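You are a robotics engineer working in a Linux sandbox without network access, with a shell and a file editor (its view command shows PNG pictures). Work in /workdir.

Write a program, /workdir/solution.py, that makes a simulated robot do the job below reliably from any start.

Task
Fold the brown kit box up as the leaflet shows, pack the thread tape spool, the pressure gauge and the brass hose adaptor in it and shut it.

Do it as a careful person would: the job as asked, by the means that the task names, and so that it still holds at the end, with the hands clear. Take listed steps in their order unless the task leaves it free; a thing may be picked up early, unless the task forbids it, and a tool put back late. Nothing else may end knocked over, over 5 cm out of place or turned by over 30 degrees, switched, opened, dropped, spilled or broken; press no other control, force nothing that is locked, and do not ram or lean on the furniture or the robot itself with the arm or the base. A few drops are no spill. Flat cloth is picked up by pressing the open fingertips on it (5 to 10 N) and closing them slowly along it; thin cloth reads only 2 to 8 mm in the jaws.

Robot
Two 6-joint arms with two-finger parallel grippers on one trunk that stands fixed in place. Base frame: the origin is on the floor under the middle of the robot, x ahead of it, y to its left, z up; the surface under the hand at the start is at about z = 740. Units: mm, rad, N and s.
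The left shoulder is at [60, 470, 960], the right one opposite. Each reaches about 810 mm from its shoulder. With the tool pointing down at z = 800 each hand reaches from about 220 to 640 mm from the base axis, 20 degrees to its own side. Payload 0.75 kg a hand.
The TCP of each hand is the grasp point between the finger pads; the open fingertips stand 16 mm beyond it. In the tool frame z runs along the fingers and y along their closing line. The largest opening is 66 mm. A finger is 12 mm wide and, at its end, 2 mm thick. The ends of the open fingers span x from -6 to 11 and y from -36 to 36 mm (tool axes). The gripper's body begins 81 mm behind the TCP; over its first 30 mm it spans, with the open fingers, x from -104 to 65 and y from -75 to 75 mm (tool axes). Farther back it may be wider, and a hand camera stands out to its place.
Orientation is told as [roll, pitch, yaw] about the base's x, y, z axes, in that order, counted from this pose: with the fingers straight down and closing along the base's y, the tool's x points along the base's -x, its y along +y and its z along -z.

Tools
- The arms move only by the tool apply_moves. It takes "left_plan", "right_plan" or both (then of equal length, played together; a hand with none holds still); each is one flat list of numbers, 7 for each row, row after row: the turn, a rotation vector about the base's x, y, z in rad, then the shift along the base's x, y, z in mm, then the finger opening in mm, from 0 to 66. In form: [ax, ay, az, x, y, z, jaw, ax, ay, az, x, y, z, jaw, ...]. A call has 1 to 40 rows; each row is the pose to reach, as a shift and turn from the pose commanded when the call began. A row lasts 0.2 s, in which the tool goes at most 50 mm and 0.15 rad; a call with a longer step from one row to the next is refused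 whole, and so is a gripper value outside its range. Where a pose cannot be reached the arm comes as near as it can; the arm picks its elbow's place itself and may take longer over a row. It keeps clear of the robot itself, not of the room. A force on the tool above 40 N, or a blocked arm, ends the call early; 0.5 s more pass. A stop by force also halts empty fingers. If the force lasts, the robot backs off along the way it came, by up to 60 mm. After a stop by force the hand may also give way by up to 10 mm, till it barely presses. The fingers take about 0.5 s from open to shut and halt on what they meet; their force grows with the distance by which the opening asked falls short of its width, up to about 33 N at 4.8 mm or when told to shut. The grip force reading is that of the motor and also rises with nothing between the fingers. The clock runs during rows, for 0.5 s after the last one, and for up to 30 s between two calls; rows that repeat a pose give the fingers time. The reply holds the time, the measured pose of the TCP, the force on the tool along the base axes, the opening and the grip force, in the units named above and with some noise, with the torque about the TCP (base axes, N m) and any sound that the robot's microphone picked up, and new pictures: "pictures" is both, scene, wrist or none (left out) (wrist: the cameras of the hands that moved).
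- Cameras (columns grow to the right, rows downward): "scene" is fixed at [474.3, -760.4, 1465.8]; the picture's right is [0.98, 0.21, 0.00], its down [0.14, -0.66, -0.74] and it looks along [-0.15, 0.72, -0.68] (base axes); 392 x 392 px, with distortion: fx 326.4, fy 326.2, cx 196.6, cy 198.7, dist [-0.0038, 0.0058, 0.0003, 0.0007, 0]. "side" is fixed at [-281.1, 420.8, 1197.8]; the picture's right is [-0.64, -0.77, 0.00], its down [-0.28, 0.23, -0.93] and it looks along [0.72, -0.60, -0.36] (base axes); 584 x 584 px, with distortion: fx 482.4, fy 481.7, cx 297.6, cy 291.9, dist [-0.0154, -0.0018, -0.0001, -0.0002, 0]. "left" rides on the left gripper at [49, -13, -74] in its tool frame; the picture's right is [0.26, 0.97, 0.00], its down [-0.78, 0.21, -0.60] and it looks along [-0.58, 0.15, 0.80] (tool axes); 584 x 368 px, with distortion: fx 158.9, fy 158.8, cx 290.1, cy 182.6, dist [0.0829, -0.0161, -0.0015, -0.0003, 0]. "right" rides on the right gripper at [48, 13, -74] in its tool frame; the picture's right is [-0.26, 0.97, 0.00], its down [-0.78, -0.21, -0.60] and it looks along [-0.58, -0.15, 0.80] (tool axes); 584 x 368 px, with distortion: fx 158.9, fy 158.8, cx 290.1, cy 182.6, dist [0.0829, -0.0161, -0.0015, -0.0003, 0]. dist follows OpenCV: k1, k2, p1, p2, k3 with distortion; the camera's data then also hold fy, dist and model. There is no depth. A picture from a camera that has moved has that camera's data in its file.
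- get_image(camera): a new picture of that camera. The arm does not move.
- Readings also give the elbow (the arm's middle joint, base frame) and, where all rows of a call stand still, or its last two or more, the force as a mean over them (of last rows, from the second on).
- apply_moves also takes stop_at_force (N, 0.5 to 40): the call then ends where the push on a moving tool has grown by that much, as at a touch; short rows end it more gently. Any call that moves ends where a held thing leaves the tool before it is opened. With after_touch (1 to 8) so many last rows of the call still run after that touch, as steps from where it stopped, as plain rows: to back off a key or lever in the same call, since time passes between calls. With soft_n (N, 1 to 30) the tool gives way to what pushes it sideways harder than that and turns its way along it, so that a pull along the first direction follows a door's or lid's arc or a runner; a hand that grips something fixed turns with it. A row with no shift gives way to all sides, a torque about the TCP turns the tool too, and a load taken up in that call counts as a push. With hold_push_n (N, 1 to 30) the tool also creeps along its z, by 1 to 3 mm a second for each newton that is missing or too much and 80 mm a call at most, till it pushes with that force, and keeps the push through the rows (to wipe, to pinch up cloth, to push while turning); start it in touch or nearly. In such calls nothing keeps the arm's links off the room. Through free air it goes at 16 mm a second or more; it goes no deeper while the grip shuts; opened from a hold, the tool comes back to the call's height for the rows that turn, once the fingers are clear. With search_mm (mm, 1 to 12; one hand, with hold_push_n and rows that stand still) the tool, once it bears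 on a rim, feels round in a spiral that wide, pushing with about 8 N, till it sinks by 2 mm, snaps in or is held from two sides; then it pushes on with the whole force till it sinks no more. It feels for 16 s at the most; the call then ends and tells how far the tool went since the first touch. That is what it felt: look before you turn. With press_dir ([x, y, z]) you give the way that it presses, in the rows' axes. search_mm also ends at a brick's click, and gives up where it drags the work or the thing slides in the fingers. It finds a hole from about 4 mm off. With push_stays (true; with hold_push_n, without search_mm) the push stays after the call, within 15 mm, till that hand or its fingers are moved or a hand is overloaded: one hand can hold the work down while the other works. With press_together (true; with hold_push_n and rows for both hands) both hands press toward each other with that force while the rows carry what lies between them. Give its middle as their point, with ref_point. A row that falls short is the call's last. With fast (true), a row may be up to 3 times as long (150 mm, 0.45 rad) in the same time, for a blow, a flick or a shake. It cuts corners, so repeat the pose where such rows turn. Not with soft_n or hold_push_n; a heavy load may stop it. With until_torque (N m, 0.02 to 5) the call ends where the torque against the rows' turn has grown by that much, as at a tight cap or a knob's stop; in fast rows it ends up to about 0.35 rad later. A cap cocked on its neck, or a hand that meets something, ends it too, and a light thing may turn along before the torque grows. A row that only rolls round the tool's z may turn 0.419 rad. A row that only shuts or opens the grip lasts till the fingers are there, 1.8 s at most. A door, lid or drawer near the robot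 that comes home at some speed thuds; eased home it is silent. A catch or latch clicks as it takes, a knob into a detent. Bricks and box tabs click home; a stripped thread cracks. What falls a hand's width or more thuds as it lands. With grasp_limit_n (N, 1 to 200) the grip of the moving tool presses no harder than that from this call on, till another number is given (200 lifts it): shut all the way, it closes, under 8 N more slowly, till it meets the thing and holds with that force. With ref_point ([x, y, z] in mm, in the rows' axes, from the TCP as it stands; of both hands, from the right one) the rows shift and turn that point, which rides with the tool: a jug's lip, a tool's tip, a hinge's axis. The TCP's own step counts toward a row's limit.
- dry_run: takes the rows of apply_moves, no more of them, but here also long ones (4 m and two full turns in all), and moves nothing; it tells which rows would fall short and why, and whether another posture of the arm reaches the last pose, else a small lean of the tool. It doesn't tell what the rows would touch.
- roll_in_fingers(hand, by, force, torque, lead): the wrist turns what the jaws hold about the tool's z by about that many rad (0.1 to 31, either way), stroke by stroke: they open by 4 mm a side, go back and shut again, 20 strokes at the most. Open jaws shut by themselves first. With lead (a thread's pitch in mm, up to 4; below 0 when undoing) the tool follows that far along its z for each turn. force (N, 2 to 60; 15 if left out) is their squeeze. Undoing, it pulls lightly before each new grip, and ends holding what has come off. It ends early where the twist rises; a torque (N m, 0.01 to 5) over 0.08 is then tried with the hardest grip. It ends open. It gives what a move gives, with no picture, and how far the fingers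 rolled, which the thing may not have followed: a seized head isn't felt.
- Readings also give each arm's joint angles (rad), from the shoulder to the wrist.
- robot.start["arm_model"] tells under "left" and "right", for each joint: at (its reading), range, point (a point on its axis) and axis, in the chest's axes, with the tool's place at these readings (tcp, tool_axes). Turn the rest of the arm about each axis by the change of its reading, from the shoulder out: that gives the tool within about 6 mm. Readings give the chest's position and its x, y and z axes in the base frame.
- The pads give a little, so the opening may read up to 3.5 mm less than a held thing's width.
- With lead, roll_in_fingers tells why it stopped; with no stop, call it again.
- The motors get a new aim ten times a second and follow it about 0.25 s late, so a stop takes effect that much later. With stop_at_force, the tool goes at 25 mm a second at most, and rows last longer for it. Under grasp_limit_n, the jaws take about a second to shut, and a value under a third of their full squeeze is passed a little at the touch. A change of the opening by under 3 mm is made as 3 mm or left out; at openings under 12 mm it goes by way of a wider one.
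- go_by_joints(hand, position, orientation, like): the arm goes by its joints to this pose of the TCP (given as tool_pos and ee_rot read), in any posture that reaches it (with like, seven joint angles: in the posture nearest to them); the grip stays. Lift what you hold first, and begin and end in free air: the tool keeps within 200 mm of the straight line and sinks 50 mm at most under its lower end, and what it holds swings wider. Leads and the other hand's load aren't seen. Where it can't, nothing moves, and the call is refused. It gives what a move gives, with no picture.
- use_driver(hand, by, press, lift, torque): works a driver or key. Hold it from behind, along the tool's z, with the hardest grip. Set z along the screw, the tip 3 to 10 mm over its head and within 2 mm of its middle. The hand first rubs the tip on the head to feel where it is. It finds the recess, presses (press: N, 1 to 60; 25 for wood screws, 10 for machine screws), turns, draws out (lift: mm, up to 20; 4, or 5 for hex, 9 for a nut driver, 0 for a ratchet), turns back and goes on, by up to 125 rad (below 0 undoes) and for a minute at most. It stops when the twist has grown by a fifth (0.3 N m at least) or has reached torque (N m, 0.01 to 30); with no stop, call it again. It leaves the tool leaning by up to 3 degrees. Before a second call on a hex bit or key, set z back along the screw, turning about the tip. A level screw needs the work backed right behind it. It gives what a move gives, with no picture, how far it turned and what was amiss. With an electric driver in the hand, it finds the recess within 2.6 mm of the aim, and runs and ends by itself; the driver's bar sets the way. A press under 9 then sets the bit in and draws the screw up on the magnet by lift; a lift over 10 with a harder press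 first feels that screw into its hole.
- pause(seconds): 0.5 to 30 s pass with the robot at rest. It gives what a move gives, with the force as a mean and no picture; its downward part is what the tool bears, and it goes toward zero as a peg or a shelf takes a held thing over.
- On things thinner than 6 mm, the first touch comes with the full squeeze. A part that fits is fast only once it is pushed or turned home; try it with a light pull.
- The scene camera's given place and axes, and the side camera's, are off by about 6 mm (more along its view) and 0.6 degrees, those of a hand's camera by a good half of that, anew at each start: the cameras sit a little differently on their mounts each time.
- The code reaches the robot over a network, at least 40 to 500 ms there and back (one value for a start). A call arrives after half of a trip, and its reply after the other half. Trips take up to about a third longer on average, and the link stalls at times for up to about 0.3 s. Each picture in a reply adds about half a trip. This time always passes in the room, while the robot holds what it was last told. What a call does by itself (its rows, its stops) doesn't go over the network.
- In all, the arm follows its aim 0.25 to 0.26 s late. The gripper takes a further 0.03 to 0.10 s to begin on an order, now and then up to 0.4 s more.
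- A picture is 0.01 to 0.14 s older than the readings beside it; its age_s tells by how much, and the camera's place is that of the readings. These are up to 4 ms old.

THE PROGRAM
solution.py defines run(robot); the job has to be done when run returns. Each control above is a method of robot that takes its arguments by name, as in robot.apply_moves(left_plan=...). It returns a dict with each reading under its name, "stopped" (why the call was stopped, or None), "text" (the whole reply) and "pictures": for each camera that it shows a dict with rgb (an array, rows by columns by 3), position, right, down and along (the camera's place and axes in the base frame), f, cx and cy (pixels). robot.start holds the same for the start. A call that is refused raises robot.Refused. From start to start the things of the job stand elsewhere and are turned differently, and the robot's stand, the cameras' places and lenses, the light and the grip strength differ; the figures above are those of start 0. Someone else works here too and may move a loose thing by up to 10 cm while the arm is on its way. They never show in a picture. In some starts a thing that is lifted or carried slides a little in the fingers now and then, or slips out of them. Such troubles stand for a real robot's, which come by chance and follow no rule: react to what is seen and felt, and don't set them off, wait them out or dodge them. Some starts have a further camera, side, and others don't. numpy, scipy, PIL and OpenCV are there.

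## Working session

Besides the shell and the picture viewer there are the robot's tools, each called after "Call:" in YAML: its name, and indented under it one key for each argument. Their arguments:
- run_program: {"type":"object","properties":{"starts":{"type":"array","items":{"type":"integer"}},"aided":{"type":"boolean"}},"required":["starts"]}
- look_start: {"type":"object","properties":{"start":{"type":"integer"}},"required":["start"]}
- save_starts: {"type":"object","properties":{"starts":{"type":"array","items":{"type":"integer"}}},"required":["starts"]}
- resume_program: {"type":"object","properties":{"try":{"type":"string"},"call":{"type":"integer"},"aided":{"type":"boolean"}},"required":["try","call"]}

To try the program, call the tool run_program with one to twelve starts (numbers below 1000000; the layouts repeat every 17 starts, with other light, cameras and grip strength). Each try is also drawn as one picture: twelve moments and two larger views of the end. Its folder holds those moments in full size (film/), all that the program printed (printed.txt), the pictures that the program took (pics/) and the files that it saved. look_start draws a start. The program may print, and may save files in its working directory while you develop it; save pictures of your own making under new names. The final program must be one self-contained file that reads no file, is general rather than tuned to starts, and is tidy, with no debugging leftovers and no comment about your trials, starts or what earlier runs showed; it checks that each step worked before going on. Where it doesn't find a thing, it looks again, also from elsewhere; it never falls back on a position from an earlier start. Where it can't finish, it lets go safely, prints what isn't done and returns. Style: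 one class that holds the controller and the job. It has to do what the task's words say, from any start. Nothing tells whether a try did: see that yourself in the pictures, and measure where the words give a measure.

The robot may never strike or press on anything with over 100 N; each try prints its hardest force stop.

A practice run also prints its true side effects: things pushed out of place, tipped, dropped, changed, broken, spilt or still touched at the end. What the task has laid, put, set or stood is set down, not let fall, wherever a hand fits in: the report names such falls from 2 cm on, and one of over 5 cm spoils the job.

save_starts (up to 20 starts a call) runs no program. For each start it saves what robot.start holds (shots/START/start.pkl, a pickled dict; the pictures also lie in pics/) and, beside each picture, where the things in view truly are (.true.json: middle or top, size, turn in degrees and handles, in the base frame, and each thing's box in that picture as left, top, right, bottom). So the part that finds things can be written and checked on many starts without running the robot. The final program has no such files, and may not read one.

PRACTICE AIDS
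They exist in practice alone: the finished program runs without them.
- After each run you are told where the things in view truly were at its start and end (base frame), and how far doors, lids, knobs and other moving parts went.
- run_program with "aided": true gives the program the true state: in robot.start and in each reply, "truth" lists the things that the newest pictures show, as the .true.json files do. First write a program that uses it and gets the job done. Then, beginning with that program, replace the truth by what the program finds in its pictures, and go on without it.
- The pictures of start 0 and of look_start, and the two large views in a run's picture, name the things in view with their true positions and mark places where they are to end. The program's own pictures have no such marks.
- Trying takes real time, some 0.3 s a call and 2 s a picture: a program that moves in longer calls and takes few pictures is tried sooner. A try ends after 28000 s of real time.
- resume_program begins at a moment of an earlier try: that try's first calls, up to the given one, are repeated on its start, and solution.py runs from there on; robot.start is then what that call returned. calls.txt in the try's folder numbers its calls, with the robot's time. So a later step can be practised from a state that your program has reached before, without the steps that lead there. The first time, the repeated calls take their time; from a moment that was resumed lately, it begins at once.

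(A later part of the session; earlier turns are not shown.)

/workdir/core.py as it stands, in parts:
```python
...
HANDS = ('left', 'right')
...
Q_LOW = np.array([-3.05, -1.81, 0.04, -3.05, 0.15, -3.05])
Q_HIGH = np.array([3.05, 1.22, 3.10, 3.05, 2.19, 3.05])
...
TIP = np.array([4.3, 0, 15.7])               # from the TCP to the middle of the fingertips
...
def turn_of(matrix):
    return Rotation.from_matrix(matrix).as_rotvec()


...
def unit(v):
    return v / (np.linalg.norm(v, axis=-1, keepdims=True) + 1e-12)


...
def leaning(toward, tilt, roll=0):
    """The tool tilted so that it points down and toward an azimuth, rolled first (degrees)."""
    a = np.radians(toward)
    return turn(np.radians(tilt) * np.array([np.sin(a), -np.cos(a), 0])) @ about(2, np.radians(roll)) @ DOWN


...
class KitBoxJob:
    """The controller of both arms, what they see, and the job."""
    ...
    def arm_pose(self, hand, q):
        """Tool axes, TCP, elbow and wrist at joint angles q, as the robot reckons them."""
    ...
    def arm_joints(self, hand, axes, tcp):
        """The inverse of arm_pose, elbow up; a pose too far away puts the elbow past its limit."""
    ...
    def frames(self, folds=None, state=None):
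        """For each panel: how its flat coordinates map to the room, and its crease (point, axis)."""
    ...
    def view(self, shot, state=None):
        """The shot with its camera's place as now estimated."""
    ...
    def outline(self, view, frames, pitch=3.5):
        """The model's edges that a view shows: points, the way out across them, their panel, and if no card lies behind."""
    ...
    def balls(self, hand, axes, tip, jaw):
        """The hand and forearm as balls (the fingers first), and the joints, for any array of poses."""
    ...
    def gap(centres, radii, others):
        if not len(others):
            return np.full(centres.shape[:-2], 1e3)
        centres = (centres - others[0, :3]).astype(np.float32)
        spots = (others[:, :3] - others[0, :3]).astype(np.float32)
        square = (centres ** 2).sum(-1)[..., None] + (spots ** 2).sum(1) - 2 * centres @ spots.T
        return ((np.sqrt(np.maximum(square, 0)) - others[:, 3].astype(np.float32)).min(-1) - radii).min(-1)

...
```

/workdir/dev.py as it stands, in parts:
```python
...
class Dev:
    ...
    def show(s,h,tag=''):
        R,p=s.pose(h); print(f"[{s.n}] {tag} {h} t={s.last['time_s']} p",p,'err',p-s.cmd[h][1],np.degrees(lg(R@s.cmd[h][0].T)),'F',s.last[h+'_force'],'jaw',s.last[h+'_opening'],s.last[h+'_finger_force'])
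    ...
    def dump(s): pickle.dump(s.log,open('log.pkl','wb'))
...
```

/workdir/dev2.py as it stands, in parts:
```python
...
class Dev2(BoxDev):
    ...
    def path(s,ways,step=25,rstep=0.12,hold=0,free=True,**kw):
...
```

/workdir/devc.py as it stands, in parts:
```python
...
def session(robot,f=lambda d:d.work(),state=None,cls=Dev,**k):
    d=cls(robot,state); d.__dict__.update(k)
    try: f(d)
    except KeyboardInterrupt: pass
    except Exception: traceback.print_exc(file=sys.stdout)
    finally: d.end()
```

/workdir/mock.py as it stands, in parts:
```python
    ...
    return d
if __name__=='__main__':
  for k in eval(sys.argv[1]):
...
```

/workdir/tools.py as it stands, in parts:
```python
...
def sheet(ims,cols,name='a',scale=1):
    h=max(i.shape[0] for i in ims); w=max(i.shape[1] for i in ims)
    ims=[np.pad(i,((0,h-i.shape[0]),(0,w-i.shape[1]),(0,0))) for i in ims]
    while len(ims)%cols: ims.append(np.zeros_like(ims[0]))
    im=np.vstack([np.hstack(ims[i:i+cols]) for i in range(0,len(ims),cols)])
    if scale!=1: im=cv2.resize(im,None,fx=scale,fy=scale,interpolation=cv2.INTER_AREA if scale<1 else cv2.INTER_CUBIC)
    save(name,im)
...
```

```bash
cd /workdir; cat runs/051_start2/out.txt; echo; cat runs/051_start9/out.txt; cat mock.txt
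```

```text
[7] tour left [184.0 1.0] (424.8 59.3 0.4)
[8] tour left [189.0 1.5] (423.8 60.0 0.4)
[9] tour left [174.5 1.0] (424.1 62.0 0.4)
[11] tour right [136.5 13.0] (425.0 63.3 0.4)
[12] tour right [151.0 3.5] (426.7 65.5 0.4)
[13] tour right [172.0 1.5] (427.0 64.9 0.4)
[15] part adaptor (425.8 -224.4 0.0) 0.9 (422.0 -228.0 -2.5)
[16] part spool (270.2 -308.9 0.0) 0.9 (266.0 -309.0 -0.6)
[17] part gauge (523.8 -211.6 -2.7) 0.9 (513.0 -219.0 -2.8)
[17] DONE find the things
== state 17 find the things t 46.2 cpu 6
[17] team 1.2 left [5 3380]
[18] watch 79.9 6.2 (0.6 0.2 0.0)
[21] watch 122.0 24.3 (0.6 -0.6 -0.0)
[23] lifted l tip (102.9 20.4 33.4) miss (-1.2 0.2 -4.9) F (15.2 -5.0 3.3) jaw 32.2 box (428.2 64.5 22.6) (2.2 1.5 0.6) {side+:[42.4 -0.0]}
[24] measure side+ 12.0 17.8 17.8 16.8
[24] rest l tip (128.7 20.7 41.8) miss (0.8 0.0 0.1) F (-7.0 8.2 2.8) jaw 30.0 box (428.7 64.3 22.5) (2.7 1.3 0.5) {side+:[16.8 17.1]}
[26] pressed l tip (33.3 -27.8 29.3) miss (-3.2 -3.0 0.5) F (1.8 7.4 18.3) jaw 29.2 box (428.7 64.3 22.5) (2.7 1.3 0.5) {side+:[148.2 17.1] front ear+:[-30.6 0.0] back ear+:[-30.5 0.0]}
[31] watch 109.7 5.3 (-1.0 -0.4 -0.0)
[31] measure side+ 95.0 23.3 23.3 95.0
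[31] inspected side+ r tip (-55.8 3.5 190.1) miss (2.3 -1.4 1.4) F (10.2 7.8 1.0) jaw 0.0 box (427.6 63.8 22.4) (1.6 1.8 0.4) {side+:[95.0 95.4] front ear+:[-43.0 -42.7] back ear+:[-43.0 -42.2]}
[31] DONE fold the side+
== state 31 fold the side+ t 100.2 cpu 7
[31] team 1.5 right [6 492]
[32] watch 90.1 3.1 (-0.6 0.7 0.0)
[35] watch 93.9 11.8 (-1.1 0.2 0.0)
[37] lifted r tip (-103.0 27.6 34.7) miss (1.1 -2.2 -3.7) F (-17.2 -5.3 3.0) jaw 31.8 box (426.0 64.7 22.4) (-0.0 3.7 0.4) {side-:[43.1 -0.0]}
[38] measure side- 12.0 16.3 16.3 16.9
[38] rest r tip (-128.0 29.3 41.3) miss (0.5 -0.7 -0.5) F (8.3 7.1 -2.4) jaw 30.0 box (426.3 64.7 22.5) (0.3 3.7 0.5) {side-:[16.9 16.0]}
[40] pressed r tip (-37.2 -17.9 30.7) miss (-0.7 -2.6 1.8) F (-3.2 2.4 11.9) jaw 29.8 box (426.3 64.7 22.5) (0.3 3.7 0.5) {side-:[145.2 16.0] front ear-:[-23.2 0.0] back ear-:[-23.2 0.0]}
[45] watch 136.1 33.6 (1.3 -0.6 0.0)
[45] measure side- 85.0 11.2 9.2 87.0
[45] inspected side- l tip (39.7 27.3 191.0) miss (-0.7 0.1 -0.4) F (-6.6 9.1 -1.4) jaw 0.0 box (427.6 64.1 22.9) (3.6 3.1 0.9) {side-:[87.0 85.6] front ear-:[-13.4 -16.3] back ear-:[-13.4 -24.0]}
[45] DONE fold the side-
== state 45 fold the side- t 151.3 cpu 9

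[7] tour left [164.5 2.0] (433.9 21.0 -0.1)
[8] tour left [183.5 -0.0] (434.2 21.3 -0.1)
[9] tour left [132.0 10.0] (434.3 20.5 -0.1)
[11] tour right [68.5 -0.0] (432.3 18.1 -0.1)
[12] tour right [142.0 1.0] (431.9 17.6 -0.1)
[13] tour right [138.0 0.5] (431.5 16.8 -0.1)
[15] part adaptor (466.2 -200.4 0.0) 0.3 (342.0 -387.0 -4.6)
[16] part adaptor (344.7 -386.9 0.0) 0.8 (342.0 -387.0 -4.6)
[17] part spool (648.0 -289.3 0.0) 0.1 (454.0 -380.0 1.2)
[18] part spool (456.4 -380.7 0.0) 0.9 (454.0 -380.0 1.2)
[19] part gauge (718.2 213.1 nan) 0.5 (481.0 -247.0 -3.9)
[20] part gauge (486.7 -251.8 nan) 0.9 (481.0 -247.0 -3.9)
[20] DONE find the things
== state 20 find the things t 46.9 cpu 6
[20] team 1.5 right [6 1890]
[21] watch 66.0 17.5 (-0.3 0.3 0.0)
[24] watch 89.6 10.8 (-2.5 0.8 0.0)
   [26] ! right hand out of reach, approached as far as the arm can: row 11 (row 11: the arm would meet the other arm; short by 7.0 mm and 0.017 rad)
While trying to fold the side-: a move ended early (out of reach).
   [28] ! right hand out of reach, approached as far as the arm can: row 7 (row 7: the arm would meet the other arm; short by 6.0 mm and 0.0 rad)
While trying to fold the side-: a move ended early (out of reach).
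   [29] ! left hand out of reach, approached as far as the arm can: row 1 (row 1: the arm would meet the other arm; short by 14.0 mm and 0.017 rad)
While trying to fold the side-: a move ended early (out of reach).
   [30] ! left hand out of reach, approached as far as the arm can: row 1 (row 1: the arm would meet the other arm; short by 5.0 mm and 0.017 rad)
While trying to fold the side-: a move ended early (out of reach).
   [31] ! left hand out of reach, approached as far as the arm can: row 1 (row 1: the arm would meet the other arm; short by 17.0 mm and 0.035 rad)
While trying to fold the side-: a move ended early (out of reach).
   [32] ! left hand out of reach, approached as far as the arm can: row 1 (row 1: the arm would meet the other arm; short by 18.0 mm and 0.035 rad)
While trying to fold the side-: a move ended early (out of reach).
Traceback (most recent call last):
  File "/workdir/devc.py", line 65, in session
    try: f(d)
         ~^^^
  File "/workdir/devc.py", line 63, in <lambda>
    def session(robot,f=lambda d:d.work(),state=None,cls=Dev,**k):
                                 ~~~~~~^^
  File "/workdir/core.py", line 1844, in work
    self.in_turn(('side-', 'side+'), self.pushing, lambda name: OVERFOLDS[name].spots, self.overfold)
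    ~~~~~~~~~~~~^^^^^^^^^^^^^^^^^^^^^^^^^^^^^^^^^^^^^^^^^^^^^^^^^^^^^^^^^^^^^^^^^^^^^^^^^^^^^^^^^^^^^
  File "/workdir/core.py", line 1839, in in_turn
    self.repeat(f'fold the {name}', step, name)
    ~~~~~~~~~~~^^^^^^^^^^^^^^^^^^^^^^^^^^^^^^^^
  File "/workdir/core.py", line 1831, in repeat
    raise RuntimeError(f'could not {what}')
RuntimeError: could not fold the side-
0 77s sim 692s  side+:1.3 >l(392,60,204) side-:0.7 fe-:0.4 be+:0.8 >l(423,29,219) fe+:0.8 [ad r 419,-440] >r(454,-2,144) be-:0.8 >l(454,29,174) front wall:5.7 >l(454,91,159) wing-:1.0 >l(454,122,174) wing+:1.7 flap:5.2 >l(392,-33,189) adaptor:0.2 spool:0.6 [ga r 601,-339] again gauge:0.3 lid:0.6
1 60s sim 635s  side-:2.3 >r(423,-2,-45) side+:1.4 be-:0.5 fe-:0.9 fe+:0.8 >l(392,91,-15) be+:0.6 >l(454,-33,-0) front wall:5.9 >r(423,-95,15) wing+:1.0 >r(454,-126,-0) wing-:1.6 flap:5.1 adaptor:0.1 spool:0.2 gauge:0.4 lid:0.6
2 77s sim 668s  side+:1.3 side-:2.0 be+:0.5 fe-:1.5 be-:1.9 >l(361,-2,-8) fe+:0.5 [ad r 520,-380] >r(392,-64,-8) front wall:6.1 >r(454,-95,22) wing+:1.0 [ga r 620,-420] >r(454,-157,7) wing-:1.8 >r(485,-250,37) flap:3.5 adaptor:0.2 spool:0.2 gauge:0.2 >r(454,-126,7) lid:0.6
3 66s sim 793s  [ga r 582,-260] [ad r 500,-200] [sp l 340,20] [sp r 440,-160] >l(454,60,63) side-:1.6 >l(454,60,78) side+:1.0 >l(485,122,108) fe+:0.4 be+:2.1 >l(423,215,138) fe-:1.0 be-:2.4 >l(330,184,183) front wall:6.2 wing-:2.7 >l(423,246,183) wing+:1.7 flap:3.5 >l(392,-2,258) adaptor:0.2 >l(392,-33,303) spool:0.3 gauge:0.3 >l(454,-64,348) lid:0.3
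Traceback (most recent call last):
  File "/workdir/mock.py", line 55, in <module>
    try: d.work()
         ~~~~~~^^
  File "/workdir/core.py", line 1850, in work
    self.repeat(f'pack the {name}', self.pack, name)
    ~~~~~~~~~~~^^^^^^^^^^^^^^^^^^^^^^^^^^^^^^^^^^^^^
  File "/workdir/core.py", line 1831, in repeat
    raise RuntimeError(f'could not {what}')
RuntimeError: could not pack the gauge
```

```bash
cd /workdir; cut -c1-250 runs/051_start0/out.txt | tail -n +11; echo; cut -c1-200 runs/051_start3/out.txt | head -120
```

```text
== state 17 find the things t 48.1 cpu 6
[17] team 1.8 left [7 3429]
[18] watch 57.5 7.5 (0.7 0.2 0.0)
[21] watch 101.1 5.9 (-1.4 2.2 -0.0)
[23] lifted l tip (88.2 4.5 38.2) miss (-15.8 -15.6 0.7) F (0.5 -0.4 -3.9) jaw 29.9 box (433.1 68.4 159.3) (-5.9 -0.6 -0.7) {side+:[10.9 -0.0]}
[24] measure side+ 8.0 23.9 23.9 10.9
[24] rest l tip (128.1 15.5 41.2) miss (-0.5 -3.1 -0.6) F (-6.3 4.7 -3.0) jaw 29.9 box (433.1 68.1 159.7) (-4.9 -0.9 -0.3) {}
[26] pressed l tip (36.0 -27.0 29.5) miss (-0.1 -2.1 1.3) F (4.2 1.2 18.5) jaw 29.2 box (433.1 68.1 159.7) (-5.9 -1.9 -0.3) {side+:[147.8 9.7] front ear+:[-29.4 -0.0] back ear+:[-29.4 0.0]}
[31] watch 110.8 0.8 (2.0 1.2 -0.0)
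[31] measure side+ 90.0 15.7 15.3 90.8
[31] inspected side+ r tip (-63.8 96.6 158.3) miss (-1.3 -2.2 -0.5) F (-9.1 -12.2 -2.1) jaw 0.0 box (435.1 69.5 159.7) (-2.9 -0.5 -0.3) {side+:[90.8 91.1]}
[31] DONE fold the side+
== state 31 fold the side+ t 103.8 cpu 7
[31] team inf None [None None]
[31] place (435.1 69.5 2.8) [2.3 (392.0 60.0 3.6)] 839 8
[31] shift left (435.1 69.5 2.8) (392.0 60.0 3.6)
[32] watch 192.3 5.6 (-1.0 1.2 0.0)
[35] watch 211.2 4.0 (1.6 1.0 0.0)
[35] team 0.7 left [4 499]
[37] watch 75.6 3.9 (1.5 -0.5 -0.0)
[40] watch 55.2 1.1 (0.2 0.1 0.0)
[42] lifted l tip (-101.7 31.2 36.1) miss (2.5 1.6 -3.0) F (-14.8 4.6 2.0) jaw 31.3 box (395.2 60.7 204.8) (-3.8 0.7 0.8) {side-:[45.3 -0.0]}
[43] measure side- 16.0 17.9 8.5 18.8
[43] rest l tip (-129.5 29.8 41.7) miss (-0.7 1.4 -0.7) F (6.2 -9.0 2.1) jaw 29.8 box (395.1 59.7 204.7) (-4.9 -0.3 0.7) {side-:[18.8 17.3]}
[45] pressed l tip (-33.4 -12.4 29.6) miss (3.5 3.0 0.1) F (-3.8 -1.3 16.6) jaw 29.4 box (395.1 59.7 204.7) (-4.9 -0.3 0.7) {side-:[148.4 17.3] front ear-:[-31.4 0.0] back ear-:[-31.3 0.0]}
[50] watch 127.9 3.4 (-0.6 0.8 0.0)
[50] measure side- 95.0 21.3 21.3 94.5
[50] inspected side- r tip (79.4 24.9 175.9) miss (1.2 1.5 -1.1) F (-8.7 -5.8 -0.9) jaw 0.0 box (394.5 60.3 204.8) (-5.5 0.3 -0.2) {side-:[94.5 94.6] front ear-:[-41.3 -24.0] back ear-:[-41.2 -41.4]}
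[50] DONE fold the side-
== state 50 fold the side- t 170.9 cpu 10

[7] tour left [130.0 8.5] (322.0 308.2 1.1)
[8] tour left [117.5 11.5] (324.0 306.9 1.1)
[9] tour left [96.5 0.5] (325.7 306.4 1.1)
[11] tour right [28.5 -0.0] (325.1 305.4 1.1)
[12] tour right [32.5 1.5] (324.4 303.9 1.1)
[13] tour right [24.0 1.5] (324.5 304.1 1.1)
[15] part adaptor (332.4 -9.1 0.0) 0.7 (324.0 -6.0 -3.7)
[16] part spool (543.1 184.9 0.0) 0.9 (540.0 185.0 -3.4)
[17] part gauge (506.7 -54.7 0.0) 0.9 (512.0 -57.0 0.1)
[17] DONE find the things
== state 17 find the things t 49.7 cpu 7
[17] team inf None [None None]
[17] place (324.5 304.1 1.1) [4.9 (454.0 60.0 1.1)] 102 35
[18] part gauge (501.3 -61.3 0.1) 0.8 (512.0 -57.0 0.1)
[19] part gauge (499.8 -61.3 nan) 0.8 (512.0 -57.0 0.1)
[21] gripped r tip (-250.7 -320.2 2.6) miss (-2.6 -0.0 -1.7) F (-10.3 4.8 3.6) jaw 41.2 box (324.5 304.1 63.6) (2.5 1.1 0.6) {}
[21] aside gauge right {left:8.6 right:2.8} (499.8 -61.3 nan) (581.7 -259.7 745.7)
[25] put r tip (-391.1 -480.4 1.6) miss (-0.1 0.4 -2.7) F (1.6 -0.2 5.1) jaw 41.2 box (324.5 304.1 63.6) (2.5 1.1 0.6) {}
[27] part gauge (583.5 -259.0 -0.2) 0.8 (595.0 -257.0 -0.2)
[28] part adaptor (321.6 -6.4 0.0) 0.9 (324.0 -6.0 -3.7)
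[29] part adaptor (287.3 -33.8 0.0) 0.0 (274.0 63.0 -3.8)
While trying to fold the side-: the adaptor has moved.
[34] watch 89.5 8.0 (0.6 -0.2 -0.0)
[35] part adaptor (281.8 66.4 0.0) 0.7 (265.0 74.0 -3.8)
[36] part spool (544.0 185.1 0.0) 0.8 (540.0 185.0 -3.4)
[37] part gauge (589.8 -252.0 -0.3) 0.9 (595.0 -257.0 -0.2)
[37] team inf None [None None]
[37] place (325.4 303.9 1.1) [4.3 (454.0 60.0 1.1)] 102 28
[38] part adaptor (270.0 76.7 0.0) 0.6 (265.0 74.0 -3.8)
[39] part adaptor (265.8 76.7 0.0) 0.8 (265.0 74.0 -3.8)
[41] gripped r tip (-228.6 -47.1 2.9) miss (1.1 -0.6 -0.6) F (9.0 -0.4 5.4) jaw 35.7 box (325.4 303.9 63.6) (3.4 0.9 0.6) {}
[41] aside adaptor right {left:12.6 right:4.7} (265.8 76.7 0.0) (499.9 -198.9 744.9)
[45] put r tip (-375.3 -379.7 0.7) miss (-2.3 -0.0 -2.7) F (-2.1 1.2 6.1) jaw 35.7 box (325.4 303.9 63.6) (3.4 0.9 0.6) {}
[47] part adaptor (501.2 -203.4 0.0) 0.6 (499.0 -203.0 -4.6)
[48] part spool (544.4 187.6 0.0) 0.9 (540.0 185.0 -3.4)
[49] part spool (544.2 187.3 0.0) 0.9 (540.0 185.0 -3.4)
[51] gripped l tip (-6.8 -247.8 3.0) miss (0.5 0.0 0.4) F (0.9 6.3 4.3) jaw 52.8 box (325.4 303.9 63.6) (3.4 0.9 0.6) {}
[51] aside spool left {left:13.5 right:inf} (544.2 187.3 0.0) (340.0 20.0 744.0)
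[55] put l tip (-248.5 -139.1 3.4) miss (-0.6 0.1 0.8) F (-2.0 -3.1 10.1) jaw 52.8 box (325.4 303.9 63.6) (3.4 0.9 0.6) {}
[57] part spool (339.1 19.8 0.0) 0.9 (334.0 18.0 -3.9)
[59] part spool (336.0 18.0 0.0) 0.7 (334.0 18.0 -3.9)
[60] part spool (335.3 17.8 0.0) 0.7 (334.0 18.0 -3.9)
[62] gripped r tip (-252.9 -135.0 1.7) miss (-1.0 1.0 -0.9) F (-9.9 0.6 3.0) jaw 51.3 box (325.4 303.9 63.6) (3.4 0.9 0.6) {}
[62] aside spool right {left:12.6 right:7.5} (335.3 17.8 0.0) (440.0 -160.0 744.0)
[66] put r tip (-365.3 -310.0 0.7) miss (-0.6 -1.3 -1.9) F (-2.1 1.1 6.2) jaw 51.3 box (325.4 303.9 63.6) (3.4 0.9 0.6) {}
[68] part spool (441.8 -162.2 0.0) 0.8 (441.0 -161.0 -4.3)
[68] shift left (325.4 303.9 1.1) (454.0 60.0 1.1)
[69] watch 35.0 2.0 (0.3 0.1 -0.0)
[74] dragged l tip (-15.3 1.4 0.7) miss (1.0 2.3 -1.5) F (2.5 6.4 9.3) jaw 0.0 box (370.8 216.3 60.3) (3.8 1.3 0.3) {}
[77] dragged l tip (-21.3 -8.6 0.8) miss (2.3 1.9 -1.4) F (2.2 8.3 9.3) jaw 0.0 box (421.6 123.0 58.0) (4.6 1.0 -0.0) {}
[79] team 1.2 right [31 3334]
[80] watch 62.5 -0.0 (-1.0 0.9 -0.0)
[83] watch 53.4 27.4 (-0.7 -1.7 0.0)
[85] search 1.7 1.8 (1.6 -3.1 0.0)
[87] lifted r tip (-102.3 22.7 39.9) miss (2.3 2.2 -0.7) F (-12.7 -2.3 1.9) jaw 30.0 box (420.9 122.9 57.9) (3.9 0.9 -0.1) {}
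[88] measure side- 16.0 16.9 16.4 0.2
[88] rest r tip (-126.4 18.3 44.0) miss (0.0 -2.3 0.1) F (11.2 2.4 -3.0) jaw 30.0 box (419.4 121.2 58.2) (2.4 -0.8 0.2) {side-:[0.2 16.0]}
[90] pressed r tip (-46.2 -25.5 14.4) miss (-8.3 -0.9 -16.3) F (7.0 -0.7 -1.1) jaw 30.0 box (419.4 121.2 58.2) (2.4 -0.8 0.2) {}
[95] watch 71.5 44.5 (0.1 1.4 -0.0)
[97] search 1.3 1.4 (1.6 0.0 -0.0)
[97] measure side- 85.0 20.5 0.3 0.2
[98] watch 56.0 35.0 (-0.1 -2.4 -0.0)
[100] search 1.2 1.2 (1.6 0.0 -0.0)
[100] measure side- 95.0 22.5 1.3 0.2
[101] watch 73.5 25.5 (-1.0 1.1 -0.0)
[103] search 1.3 1.3 (0.0 -1.6 0.0)
[103] measure side- 85.0 24.0 4.8 0.2
[103] inspected side- l tip (67.8 19.2 187.7) miss (0.3 -0.1 0.9) F (-1.5 8.8 -0.8) jaw 0.0 box (420.8 122.4 57.9) (3.8 1.4 -0.1) {side-:[0.2 82.8] front ear-:[0.1 -19.6] back ear-:[0.2 -20.1]}
[103] AGAIN fold the side-
[103] team 1.3 right [23 1830]
[104] watch 54.5 19.0 (0.0 -0.2 0.0)
[106] search 1.2 1.2 (0.0 -1.6 0.0)
[109] watch 27.0 71.4 (-0.9 -0.2 0.0)
[111] search 1.1 1.1 (1.6 -1.6 0.0)
[113] pressed r tip (-44.6 -12.8 12.7) miss (-8.1 2.5 -15.9) F (4.4 -0.9 1.8) jaw 30.0 box (420.7 121.6 58.0) (3.7 0.6 0.0) {}
[118] watch 74.0 45.0 (-0.1 -1.3 -0.0)
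[120] search 1.3 1.3 (0.0 -1.6 0.0)
[120] measure side- 0.0 20.1 1.7 0.2
[121] watch 56.5 39.5 (-0.5 -1.2 0.0)
[123] search 1.2 1.2 (0.0 0.0 0.0)
[123] measure side- 95.0 22.3 1.2 0.2
[124] watch 69.5 25.0 (-0.8 0.9 -0.0)
[126] search 1.4 1.4 (0.0 -1.6 -0.0)
[126] measure side- 85.0 23.5 4.8 0.2
[126] inspected side- l tip (68.1 19.7 186.8) miss (0.7 0.4 -0.1) F (-1.0 9.7 -0.5) jaw 0.0 box (418.6 121.0 58.0) (3.6 0.0 -0.0) {side-:[0.2 82.7] front ear-:[0.1 -21.3] back ear-:[0.2 -20.6]}
[126] AGAIN fold the side-
[126] team 1.2 right [23 1830]
[127] watch 53.0 17.5 (-0.0 0.0 0.0)
[129] search 1.2 1.2 (0.0 -1.6 0.0)
[132] watch 29.2 72.6 (0.1 -0.2 0.0)
[134] search 1.0 1.0 (0.0 -1.6 -0.0)
[136] pressed r tip (-42.8 -13.8 10.2) miss (-7.1 1.4 -16.6) F (-2.2 -0.2 12.5) jaw 29.6 box (418.6 120.8 58.0) (3.6 -0.2 -0.0) {}
[141] watch 72.5 42.5 (0.8 -1.3 -0.0)
[143] search 1.3 1.3 (-1.6 0.0 0.0)
[143] measure side- 0.0 21.2 0.2 0.2
[144] watch 55.5 39.0 (-0.6 -1.7 0.0)
[146] search 1.2 1.2 (0.0 0.0 0.0)
[146] measure side- 0.0 21.7 0.5 0.2
[147] watch 72.5 24.5 (-1.0 1.0 -0.0)
[149] search 1.3 1.4 (1.6 0.0 0.0)
[149] measure side- 85.0 23.0 1.8 0.2
[149] inspected side- l tip (68.7 18.7 187.9) miss (1.4 -0.4 0.9) F (-0.7 9.8 -1.3) jaw 0.0 box (416.3 121.6 58.2) (3.3 0.6 0.2) {side-:[0.2 84.9] front ear-:[0.1 -18.9] back ear-:[0.2 -21.7]}
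[149] DONE fold the side-
== state 149 fold the side- t 343.2 cpu 31
[149] team 4.0 left [8 1908]
[149] place (416.3 121.6 1.0) [2.7 (454.0 60.0 1.3)] 648 51
[149] shift left (416.3 121.6 1.0) (454.0 60.0 1.3)
[151] watch 36.6 62.8 (0.1 -0.1 -0.0)
[153] search 1.2 1.2 (0.0 -1.6 -0.0)
[156] watch 4.0 142.1 (0.0 0.0 0.0)
[158] search 0.1 1.2 (-35.8 60.7 -0.3)
While trying to fold the side+: the box has moved.
[163] watch 119.6 50.5 (-0.2 0.2 -0.0)
[165] search 1.6 1.7 (-1.6 -1.6 -0.0)
[166] part adaptor (508.7 -204.9 0.0) 0.6 (499.0 -203.0 -4.6)
[167] part spool (445.6 -160.7 0.0) 0.8 (441.0 -161.0 -4.3)
[168] part gauge (588.7 -252.4 -0.3) 0.9 (595.0 -257.0 -0.2)
[168] team 4.0 left [8 1908]
[168] place (416.5 122.2 1.0) [2.8 (454.0 60.0 1.3)] 653 51
[168] shift left (416.5 122.2 1.0) (454.0 60.0 1.3)
```

```bash
cd /workdir; cat > show.py <<'EOF'
import sys,pickle
from devc import *
import tools
def blank(run):
    import glob
    f=sorted(glob.glob(f'runs/{run}/state*.pkl'))
    d=KitBoxJob.__new__(KitBoxJob)
    if f: d.__dict__.update(pickle.load(open(f[0],'rb')))
    else: d.__dict__.update(pickle.load(open(sorted(glob.glob('runs/*_start'+run.split('start')[1]+'/state*.pkl'))[-1],'rb')))
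    d.note=lambda *a: print(*map(brief,a)); d.true_part=lambda n:None
    return d
def load(d,r,after=False):
    d.state=r.get('after',r['state']).copy() if after else r['state'].copy(); d.doubt=r['doubt'].copy(); d.mount=r['mount']; d.looked_from=dict(r['looked']); d.true_folds=lambda: r['folds']
    return [dict(s,image=(s['rgb']*r['balance'].get(s['camera'],1)).astype(np.float32)) for s in r['shots']]
def draw(d,s,scale=1.5,folds=None,text=''):
    v=d.view(s); im=cv2.resize(np.clip(s['image'],0,255).astype(np.uint8),None,fx=scale,fy=scale,interpolation=cv2.INTER_CUBIC)
    _,_,px,_,_,free=d.outline(v,d.frames(folds),6)
    for p,f in zip(px,free): cv2.circle(im,tuple(int(x) for x in (p+.5)*scale),1,(0,255,255) if f else (255,0,255),-1)
    cv2.putText(im,text,(5,18),0,.6,(255,255,0),2)
    return im
if __name__=='__main__':
    run=sys.argv[1]; recs=pickle.load(open(f'runs/{run}/fits.pkl','rb')); d=blank(run); ims=[]
    for n in eval(sys.argv[2]):
        rs=[r for r in recs if r['n']==n]
        if not rs: print('none',n); continue
        r=rs[-1]; sh=load(d,r,True)
        ims.append(draw(d,sh[0],float(sys.argv[4]) if len(sys.argv)>4 else 1.3,text=f"{n} {r['kind']} {r.get('tag','')}"))
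    tools.sheet(ims,int(sys.argv[3]) if len(sys.argv)>3 else 2)
EOF
cat tools.py | head -40; python3 show.py 051_start3 "[83,88,97,103]"
```

```text
import pickle, json, numpy as np, cv2, glob
def load(s): return pickle.load(open(f'/workdir/shots/{s}/start.pkl','rb'))
def truth(s):
    d={}
    for f in glob.glob(f'/workdir/shots/{s}/pics/*.true.json'):
        for t in json.load(open(f))['things']: d[t['name']]=t
    return d
def save(n,rgb): cv2.imwrite(f'/workdir/v/{n}.png', np.ascontiguousarray(rgb[...,::-1]))
def project(p, P):
    P=np.asarray(P,float); R=np.array([p['right'],p['down'],p['along']])
    q=(P-np.asarray(p['position']))@R.T
    z=np.maximum(q[...,2],1e-3); x=q[...,0]/z; y=q[...,1]/z
    k1,k2,p1,p2,k3=p['dist']; r2=x*x+y*y
    bad=(q[...,2]<1)|(r2>5)
    g=1+k1*r2+k2*r2*r2
    u=(x*g+2*p1*x*y+p2*(r2+2*x*x))*p['f']+p['cx']; v=(y*g+p1*(r2+2*y*y)+2*p2*x*y)*p['fy']+p['cy']
    u=np.where(bad,-1e3,u); v=np.where(bad,-1e3,v)
    return np.stack([u,v],-1)
def top(p,z=742,x0=0,x1=900,y0=-600,y1=700,res=2.5):
    xs=np.arange(x1,x0,-res); ys=np.arange(y1,y0,-res)
    X,Y=np.meshgrid(xs,ys,indexing='ij')
    uv=project(p,np.stack([X,Y,np.full_like(X,z)],-1)).astype(np.float32)
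    return cv2.remap(p['rgb'],uv[...,0],uv[...,1],cv2.INTER_LINEAR)
def log(run): return pickle.load(open(glob.glob(f'/workdir/runs/{run}*/log.pkl')[0],'rb'))
def sheet(ims,cols,name='a',scale=1):
    h=max(i.shape[0] for i in ims); w=max(i.shape[1] for i in ims)
    ims=[np.pad(i,((0,h-i.shape[0]),(0,w-i.shape[1]),(0,0))) for i in ims]
    while len(ims)%cols: ims.append(np.zeros_like(ims[0]))
    im=np.vstack([np.hstack(ims[i:i+cols]) for i in range(0,len(ims),cols)])
    if scale!=1: im=cv2.resize(im,None,fx=scale,fy=scale,interpolation=cv2.INTER_AREA if scale<1 else cv2.INTER_CUBIC)
    save(name,im)
def boxtop(p,c,yaw,z=743,res=0.5,xr=(-150,150),yr=(-195,300)):
    xs=np.arange(xr[0],xr[1],res); ys=np.arange(yr[0],yr[1],res)
    X,Y=np.meshgrid(xs[::-1],ys[::-1],indexing='ij'); a=np.radians(yaw)
    P=np.stack([c[0]+X*np.cos(a)-Y*np.sin(a),c[1]+X*np.sin(a)+Y*np.cos(a),np.full_like(X,z)],-1)
    uv=project(p,P).astype(np.float32)
    return cv2.remap(p['rgb'],uv[...,0],uv[...,1],cv2.INTER_CUBIC)
```

View /workdir/v/a.png

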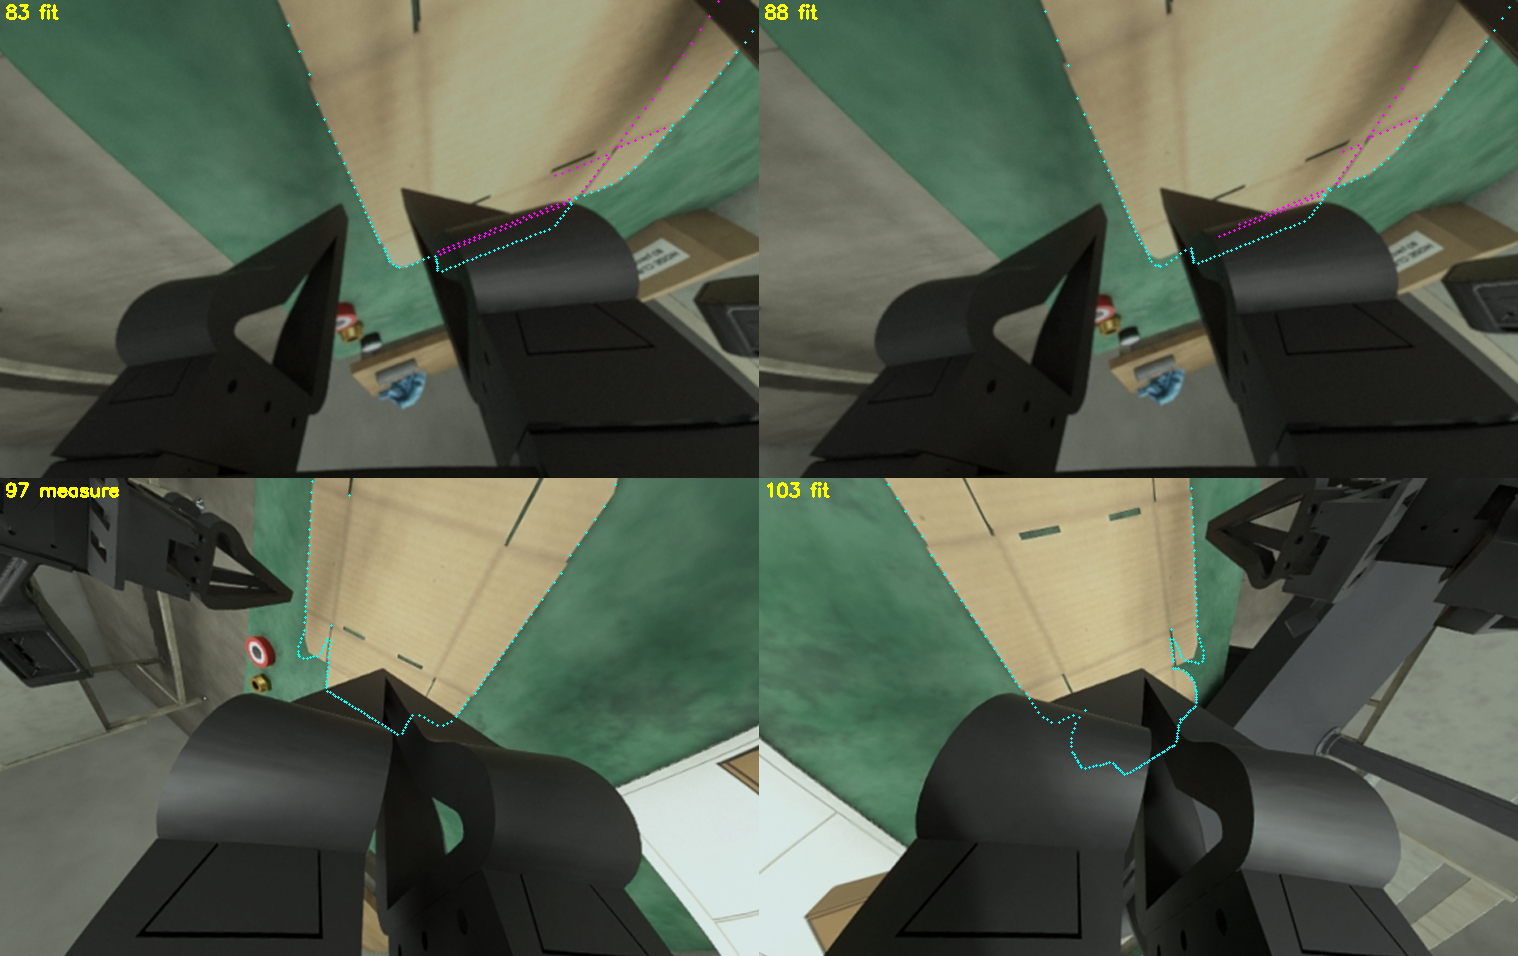

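```bash
cd /workdir
cat > solution.py <<'EOF'
import sys; sys.path.insert(0,'/workdir')
from devc import *
def job(d):
    rng=np.random.default_rng(1); out=[]
    def rows(h,poses,jaw):
        a0,t0=d.command[h]; return [float(v) for a,t in poses for v in (*turn_of(a@a0.T),*(t-t0),jaw)]
    def B(h,a,t,j): 
        c,r,q=d.balls(h,a,t+a@TIP,j); return c,r,q
    n=0
    while n<420:
        mid=np.array([rng.uniform(330,520),rng.uniform(-120,120),790]); az=np.radians(rng.uniform(10,170)); way=np.array([np.cos(az),np.sin(az),0]); way=unit(way+Z*rng.uniform(-.4,.4))
        A={h:leaning(np.degrees(az)+(180 if h=='left' else 0)+rng.uniform(-100,100),rng.uniform(0,45),rng.uniform(0,360)) for h in HANDS}
        jaw={h:float(rng.choice([0,30,66])) for h in HANDS}
        ds=np.arange(130,0,-4.); P={h:[(A[h],mid+way*x*(1 if h=='left' else -1)) for x in ds] for h in HANDS}
        ok=True
        for h in HANDS:
            q=np.array([d.arm_joints(h,*p) for p in P[h]])
            if (q<Q_LOW+[.3,.1,.6,.6,.2,.6]).any() or (q>Q_HIGH-[.3,.1,.1,.6,.1,.6]).any(): ok=False
            if d.arm_pose(h,q)[3][:,0].min()<290: ok=False
        if not ok: continue
        c,r,_=B('left',*P['left'][0],jaw['left']); c2,r2,_=B('right',*P['right'][0],jaw['right'])
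        if d.gap(c,r,np.c_[c2,r2])<60: continue
        n+=1
        try: o=d.robot.dry_run(**{h+'_plan':rows(h,P[h],jaw[h]) for h in HANDS})
        except d.robot.Refused as e: print('refused',e); continue
        out.append((P,jaw,o['text']))
        if n<4: print({k:v for k,v in o.items() if k!='text'},o['text'][:900])
    pickle.dump((out,d.shoulder),open('dry.pkl','wb'))
def run(robot): session(robot,job)
EOF
cat mock.txt | tail -3
```

```text
  File "/workdir/core.py", line 1831, in repeat
    raise RuntimeError(f'could not {what}')
RuntimeError: could not pack the gauge
```

Call:
run_program:
  starts: [9]
  aided: true

```text
start 9: the program ran to its end; ended at 149 s after 420 calls; force stops 0; side effects: none; picture: runs/052_start9/film.png
truly, at the start (base frame, mm): brown kit box middle [432.0, 16.0, 741.0], turned -5.0 degrees; thread tape spool middle [454.0, -380.0, 749.0], turned 156.0 degrees; brown kit box inside top [432.0, 17.0, 743.0], turned -5.0 degrees; pressure gauge middle [481.0, -247.0, 750.0], turned -133.0 degrees; brass hose adaptor middle [342.0, -387.0, 751.0], turned -171.0 degrees; brown kit box left side middle [325.0, 26.0, 741.0], turned to -0.0 degrees (shut 90.0, open 0.0); brown kit box left front ear middle [317.0, -66.0, 741.0], turned to -0.0 degrees (shut 90.0, open 0.0); brown kit box left back ear middle [334.0, 117.0, 741.0], turned to 0.0 degrees (shut 90.0, open 0.0); brown kit box front wall middle [423.0, -76.0, 741.0], turned to -0.0 degrees (shut 90.0, open 0.0); brown kit box inner wall middle [418.0, -133.0, 741.0], turned to -0.0 degrees (shut 90.0, open 0.0); brown kit box back wall middle [441.0, 108.0, 741.0], turned to -0.0 degrees (shut 90.0, open 0.0); brown kit box wall top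 middle [421.0, -105.0, 741.0], turned to -0.0 degrees (shut 90.0, open 0.0); brown kit box left lid wing middle [354.0, 206.0, 741.0], turned to 0.0 degrees (shut 90.0, open 0.0); brown kit box lid middle [449.0, 194.0, 741.0], turned to -0.0 degrees (shut 90.0, open 0.0); brown kit box right side middle [539.0, 6.0, 741.0], turned to -0.0 degrees (shut 90.0, open 0.0); brown kit box right front ear middle [530.0, -86.0, 741.0], turned to -0.0 degrees (shut 90.0, open 0.0)
truly, at the end (base frame, mm): brown kit box middle [432.0, 16.0, 741.0], turned -5.0 degrees; thread tape spool middle [454.0, -380.0, 749.0], turned 156.0 degrees; brown kit box inside top [432.0, 17.0, 743.0], turned -5.0 degrees; pressure gauge middle [481.0, -247.0, 750.0], turned -133.0 degrees; brass hose adaptor middle [342.0, -387.0, 751.0], turned -171.0 degrees; brown kit box left side middle [325.0, 26.0, 741.0], turned to -0.0 degrees (shut 90.0, open 0.0); brown kit box left front ear middle [317.0, -66.0, 741.0], turned to -0.0 degrees (shut 90.0, open 0.0); brown kit box left back ear middle [334.0, 117.0, 741.0], turned to 0.0 degrees (shut 90.0, open 0.0); brown kit box front wall middle [423.0, -76.0, 741.0], turned to -0.0 degrees (shut 90.0, open 0.0); brown kit box inner wall middle [418.0, -133.0, 741.0], turned to -0.0 degrees (shut 90.0, open 0.0); brown kit box back wall middle [441.0, 108.0, 741.0], turned to -0.0 degrees (shut 90.0, open 0.0); brown kit box wall top middle [421.0, -105.0, 741.0], turned to -0.0 degrees (shut 90.0, open 0.0); brown kit box left lid wing middle [354.0, 206.0, 741.0], turned to 0.0 degrees (shut 90.0, open 0.0); brown kit box lid middle [449.0, 194.0, 741.0], turned to -0.0 degrees (shut 90.0, open 0.0); brown kit box right side middle [539.0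, 6.0, 741.0], turned to -0.0 degrees (shut 90.0, open 0.0); brown kit box right front ear middle [530.0, -86.0, 741.0], turned to -0.0 degrees (shut 90.0, open 0.0)
truly, parts that move: brown kit box left side turns from 90 (shut) to 0 (open) degrees: -0 at the start, -0 to -0 on the way, -0 at the end; brown kit box left front ear turns from 90 (shut) to 0 (open) degrees: -0 at the start, -0 to -0 on the way, -0 at the end; brown kit box left back ear turns from 90 (shut) to 0 (open) degrees: 0 at the start, 0 to 0 on the way, 0 at the end; brown kit box front wall turns from 90 (shut) to 0 (open) degrees: -0 at the start, -0 to -0 on the way, -0 at the end; brown kit box inner wall turns from 90 (shut) to 0 (open) degrees: -0 at the start, -0 to -0 on the way, -0 at the end; brown kit box back wall turns from 90 (shut) to 0 (open) degrees: -0 at the start, -0 to -0 on the way, -0 at the end; brown kit box wall top turns from 90 (shut) to 0 (open) degrees: -0 at the start, -0 to -0 on the way, -0 at the end; brown kit box left lid wing turns from 90 (shut) to 0 (open) degrees: 0 at the start, 0 to 0 on the way, 0 at the end
```

```bash
cd /workdir; head -c 2500 runs/052_start9/out.txt; python3 -c "
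import pickle,re,collections
o,_=pickle.load(open('runs/052_start9/dry.pkl','rb')); print(len(o))
print(collections.Counter(re.sub(r'[\d.]+','N',t)[:160] for _,_,t in o).most_common(6))"
```

```text
{'stopped': None, 'every row is in reach': '', 'truth': [{'name': 'brown kit box', 'centre': [432.0, 16.0, 741.0], 'size': [163.0, 133.0, 3.0], 'yaw': -5.0, 'tilt': 0, 'foot_top_z': [740.0, 743.0]}, {'name': 'thread tape spool', 'centre': [454.0, -380.0, 749.0], 'size': [54.0, 54.0, 18.0], 'yaw': 156.0, 'tilt': 0, 'foot_top_z': [740.0, 757.0]}, {'name': 'brown kit box inside', 'top': [432.0, 17.0, 743.0], 'size': [136.0, 96.0], 'yaw': -5.0}, {'name': 'pressure gauge', 'centre': [481.0, -247.0, 750.0], 'size': [43.0, 59.0, 21.0], 'yaw': -133.0, 'tilt': 0, 'foot_top_z': [740.0, 761.0]}, {'name': 'brass hose adaptor', 'centre': [342.0, -387.0, 751.0], 'size': [36.0, 42.0, 22.0], 'yaw': -171.0, 'tilt': 0, 'foot_top_z': [740.0, 761.0]}, {'name': 'brown kit box left side', 'centre': [325.0, 26.0, 741.0], 'moves': 'turns', 'axis': [0.09, 1.0, 0.0], 'pivot': [351.0, 23.0, 741.0], 'now': -0.0, 'shut_open': [90.0, 0.0]}, {'name': 'brown kit box left front ear', 'centre': [317.0, -66.0, 741.0], 'handles': [[325.0, -90.0, 741.0]], 'moves': 'turns', 'axis': [-1.0, 0.09, 0.0], 'pivot': [319.0, -37.0, 741.0], 'now': -0.0, 'shut_open': [90.0, 0.0]}, {'name': 'brown kit box left back ear', 'centre': [334.0, 117.0, 741.0], 'handles': [[346.0, 138.0, 741.0]], 'moves': 'turns', 'axis': [1.0, -0.09, 0.0], 'pivot': [331.0, 89.0, 741.0], 'now': 0.0, 'shut_open': [90.0, 0.0]}, {'name': 'brown kit box front wall', 'centre': [423.0, -76.0, 741.0], 'moves': 'turns', 'axis': [-1.0, 0.09, 0.0], 'pivot': [426.0, -51.0, 741.0], 'now': -0.0, 'shut_open': [90.0, 0.0]}, {'name': 'brown kit box inner wall', 'centre':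 [418.0, -133.0, 741.0], 'handles': [[417.0, -150.0, 741.0]], 'moves': 'turns', 'axis': [-1.0, 0.09, 0.0], 'pivot': [420.0, -108.0, 741.0], 'now': -0.0, 'shut_open': [90.0, 0.0]}, {'name': 'brown kit box back wall', 'centre': [441.0, 108.0, 741.0], 'moves': 'turns', 'axis': [1.0, -0.09, 0.0], 'pivot': [438.0, 82.0, 741.0], 'now': -0.0, 'shut_open': [90.0, 0.0]}, {'name': 'brown kit box wall top', 'centre': [421.0, -105.0, 741.0], 'moves': 'turns', 'axis': [-1.0, 0.09, 0.0], 'pivot': [421.0, -101.0, 741.0], 'now': -0.0, 'shut_open': [90.0, 0.0]}, {'name': 'brown kit box left lid wing', 'centre': [354.0, 206.0, 741.0], 'handles': [[339.0, 220.0, 741.0]], 'moves': 'turns', 'axis': [0.09, 1.0, 0.0], 'pivot': [372.0, 201.0, 741.0], 'now': 0.0, 'shut_open': [90.0, 0.0]}, {'name': 'brown kit box lid', 'centre': [449.0, 194.0, 741.0], 'moves': 'turns', 'axis': [1.0, -0.09, 0.0], 'pivot'420
[('every row is in reach', 347), ('left hand would fall short: row N (row N: the arm would meet the other arm; short by N mm and N rad; another posture of the arm reaches the last pose)', 42), ('right hand would fall short: row N (row N: the arm would meet the other arm; short by N mm and N rad; another posture of the arm reaches the last pose)', 16), ('left hand would fall short: row N, N, N, N, N, N, N, N, N, N, N, N, N, N, N, N, N, N, N, N, N, N, N, N, N, N, N, N, N, N, N, N, N (row N: joint N at its end (N ', 10), ('right hand would fall short: row N, N, N, N, N, N, N, N, N, N, N, N, N, N, N, N, N, N, N, N, N, N, N, N, N, N, N, N, N, N, N, N, N (row N: joint N at its end (N', 4), ('right hand would fall short: row N (row N: the arm would meet the other arm; short by N mm and N rad; no clear posture reaches the last pose from here; it does ', 1)]
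```

```bash
cd /workdir; ls runs/051_start9; sed -n 24,30p runs/051_start9/calls.txt | cut -c1-400; python3 -c "
import pickle,re,collections
o,_=pickle.load(open('runs/052_start9/dry.pkl','rb'))
for t in [t for _,_,t in o if 'other arm' in t][:4]: print(t[:400])"; grep -v AGAIN runs/051_start9/printed.txt | head -5 | cut -c1-300
```

```text
calls.txt
film
film.png
fits.pkl
out.txt
pics
printed.txt
solution.py
state20.pkl
24 62.8 s apply_moves
25 64.4 s apply_moves
26 67.4 s apply_moves
27 70.9 s apply_moves
28 73.6 s apply_moves
29 75.1 s apply_moves
30 76.6 s apply_moves
left hand would fall short: row 25 (row 25: the arm would meet the other arm; short by 4.0 mm and 0.0 rad; another posture of the arm reaches the last pose)
left hand would fall short: row 27 (row 27: the arm would meet the other arm; short by 4.0 mm and 0.0 rad; another posture of the arm reaches the last pose)
left hand would fall short: row 33 (row 33: the arm would meet the other arm; short by 3.0 mm and 0.0 rad; another posture of the arm reaches the last pose)
left hand would fall short: row 30 (row 30: the arm would meet the other arm; short by 4.0 mm and 0.0 rad; another posture of the arm reaches the last pose)
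```

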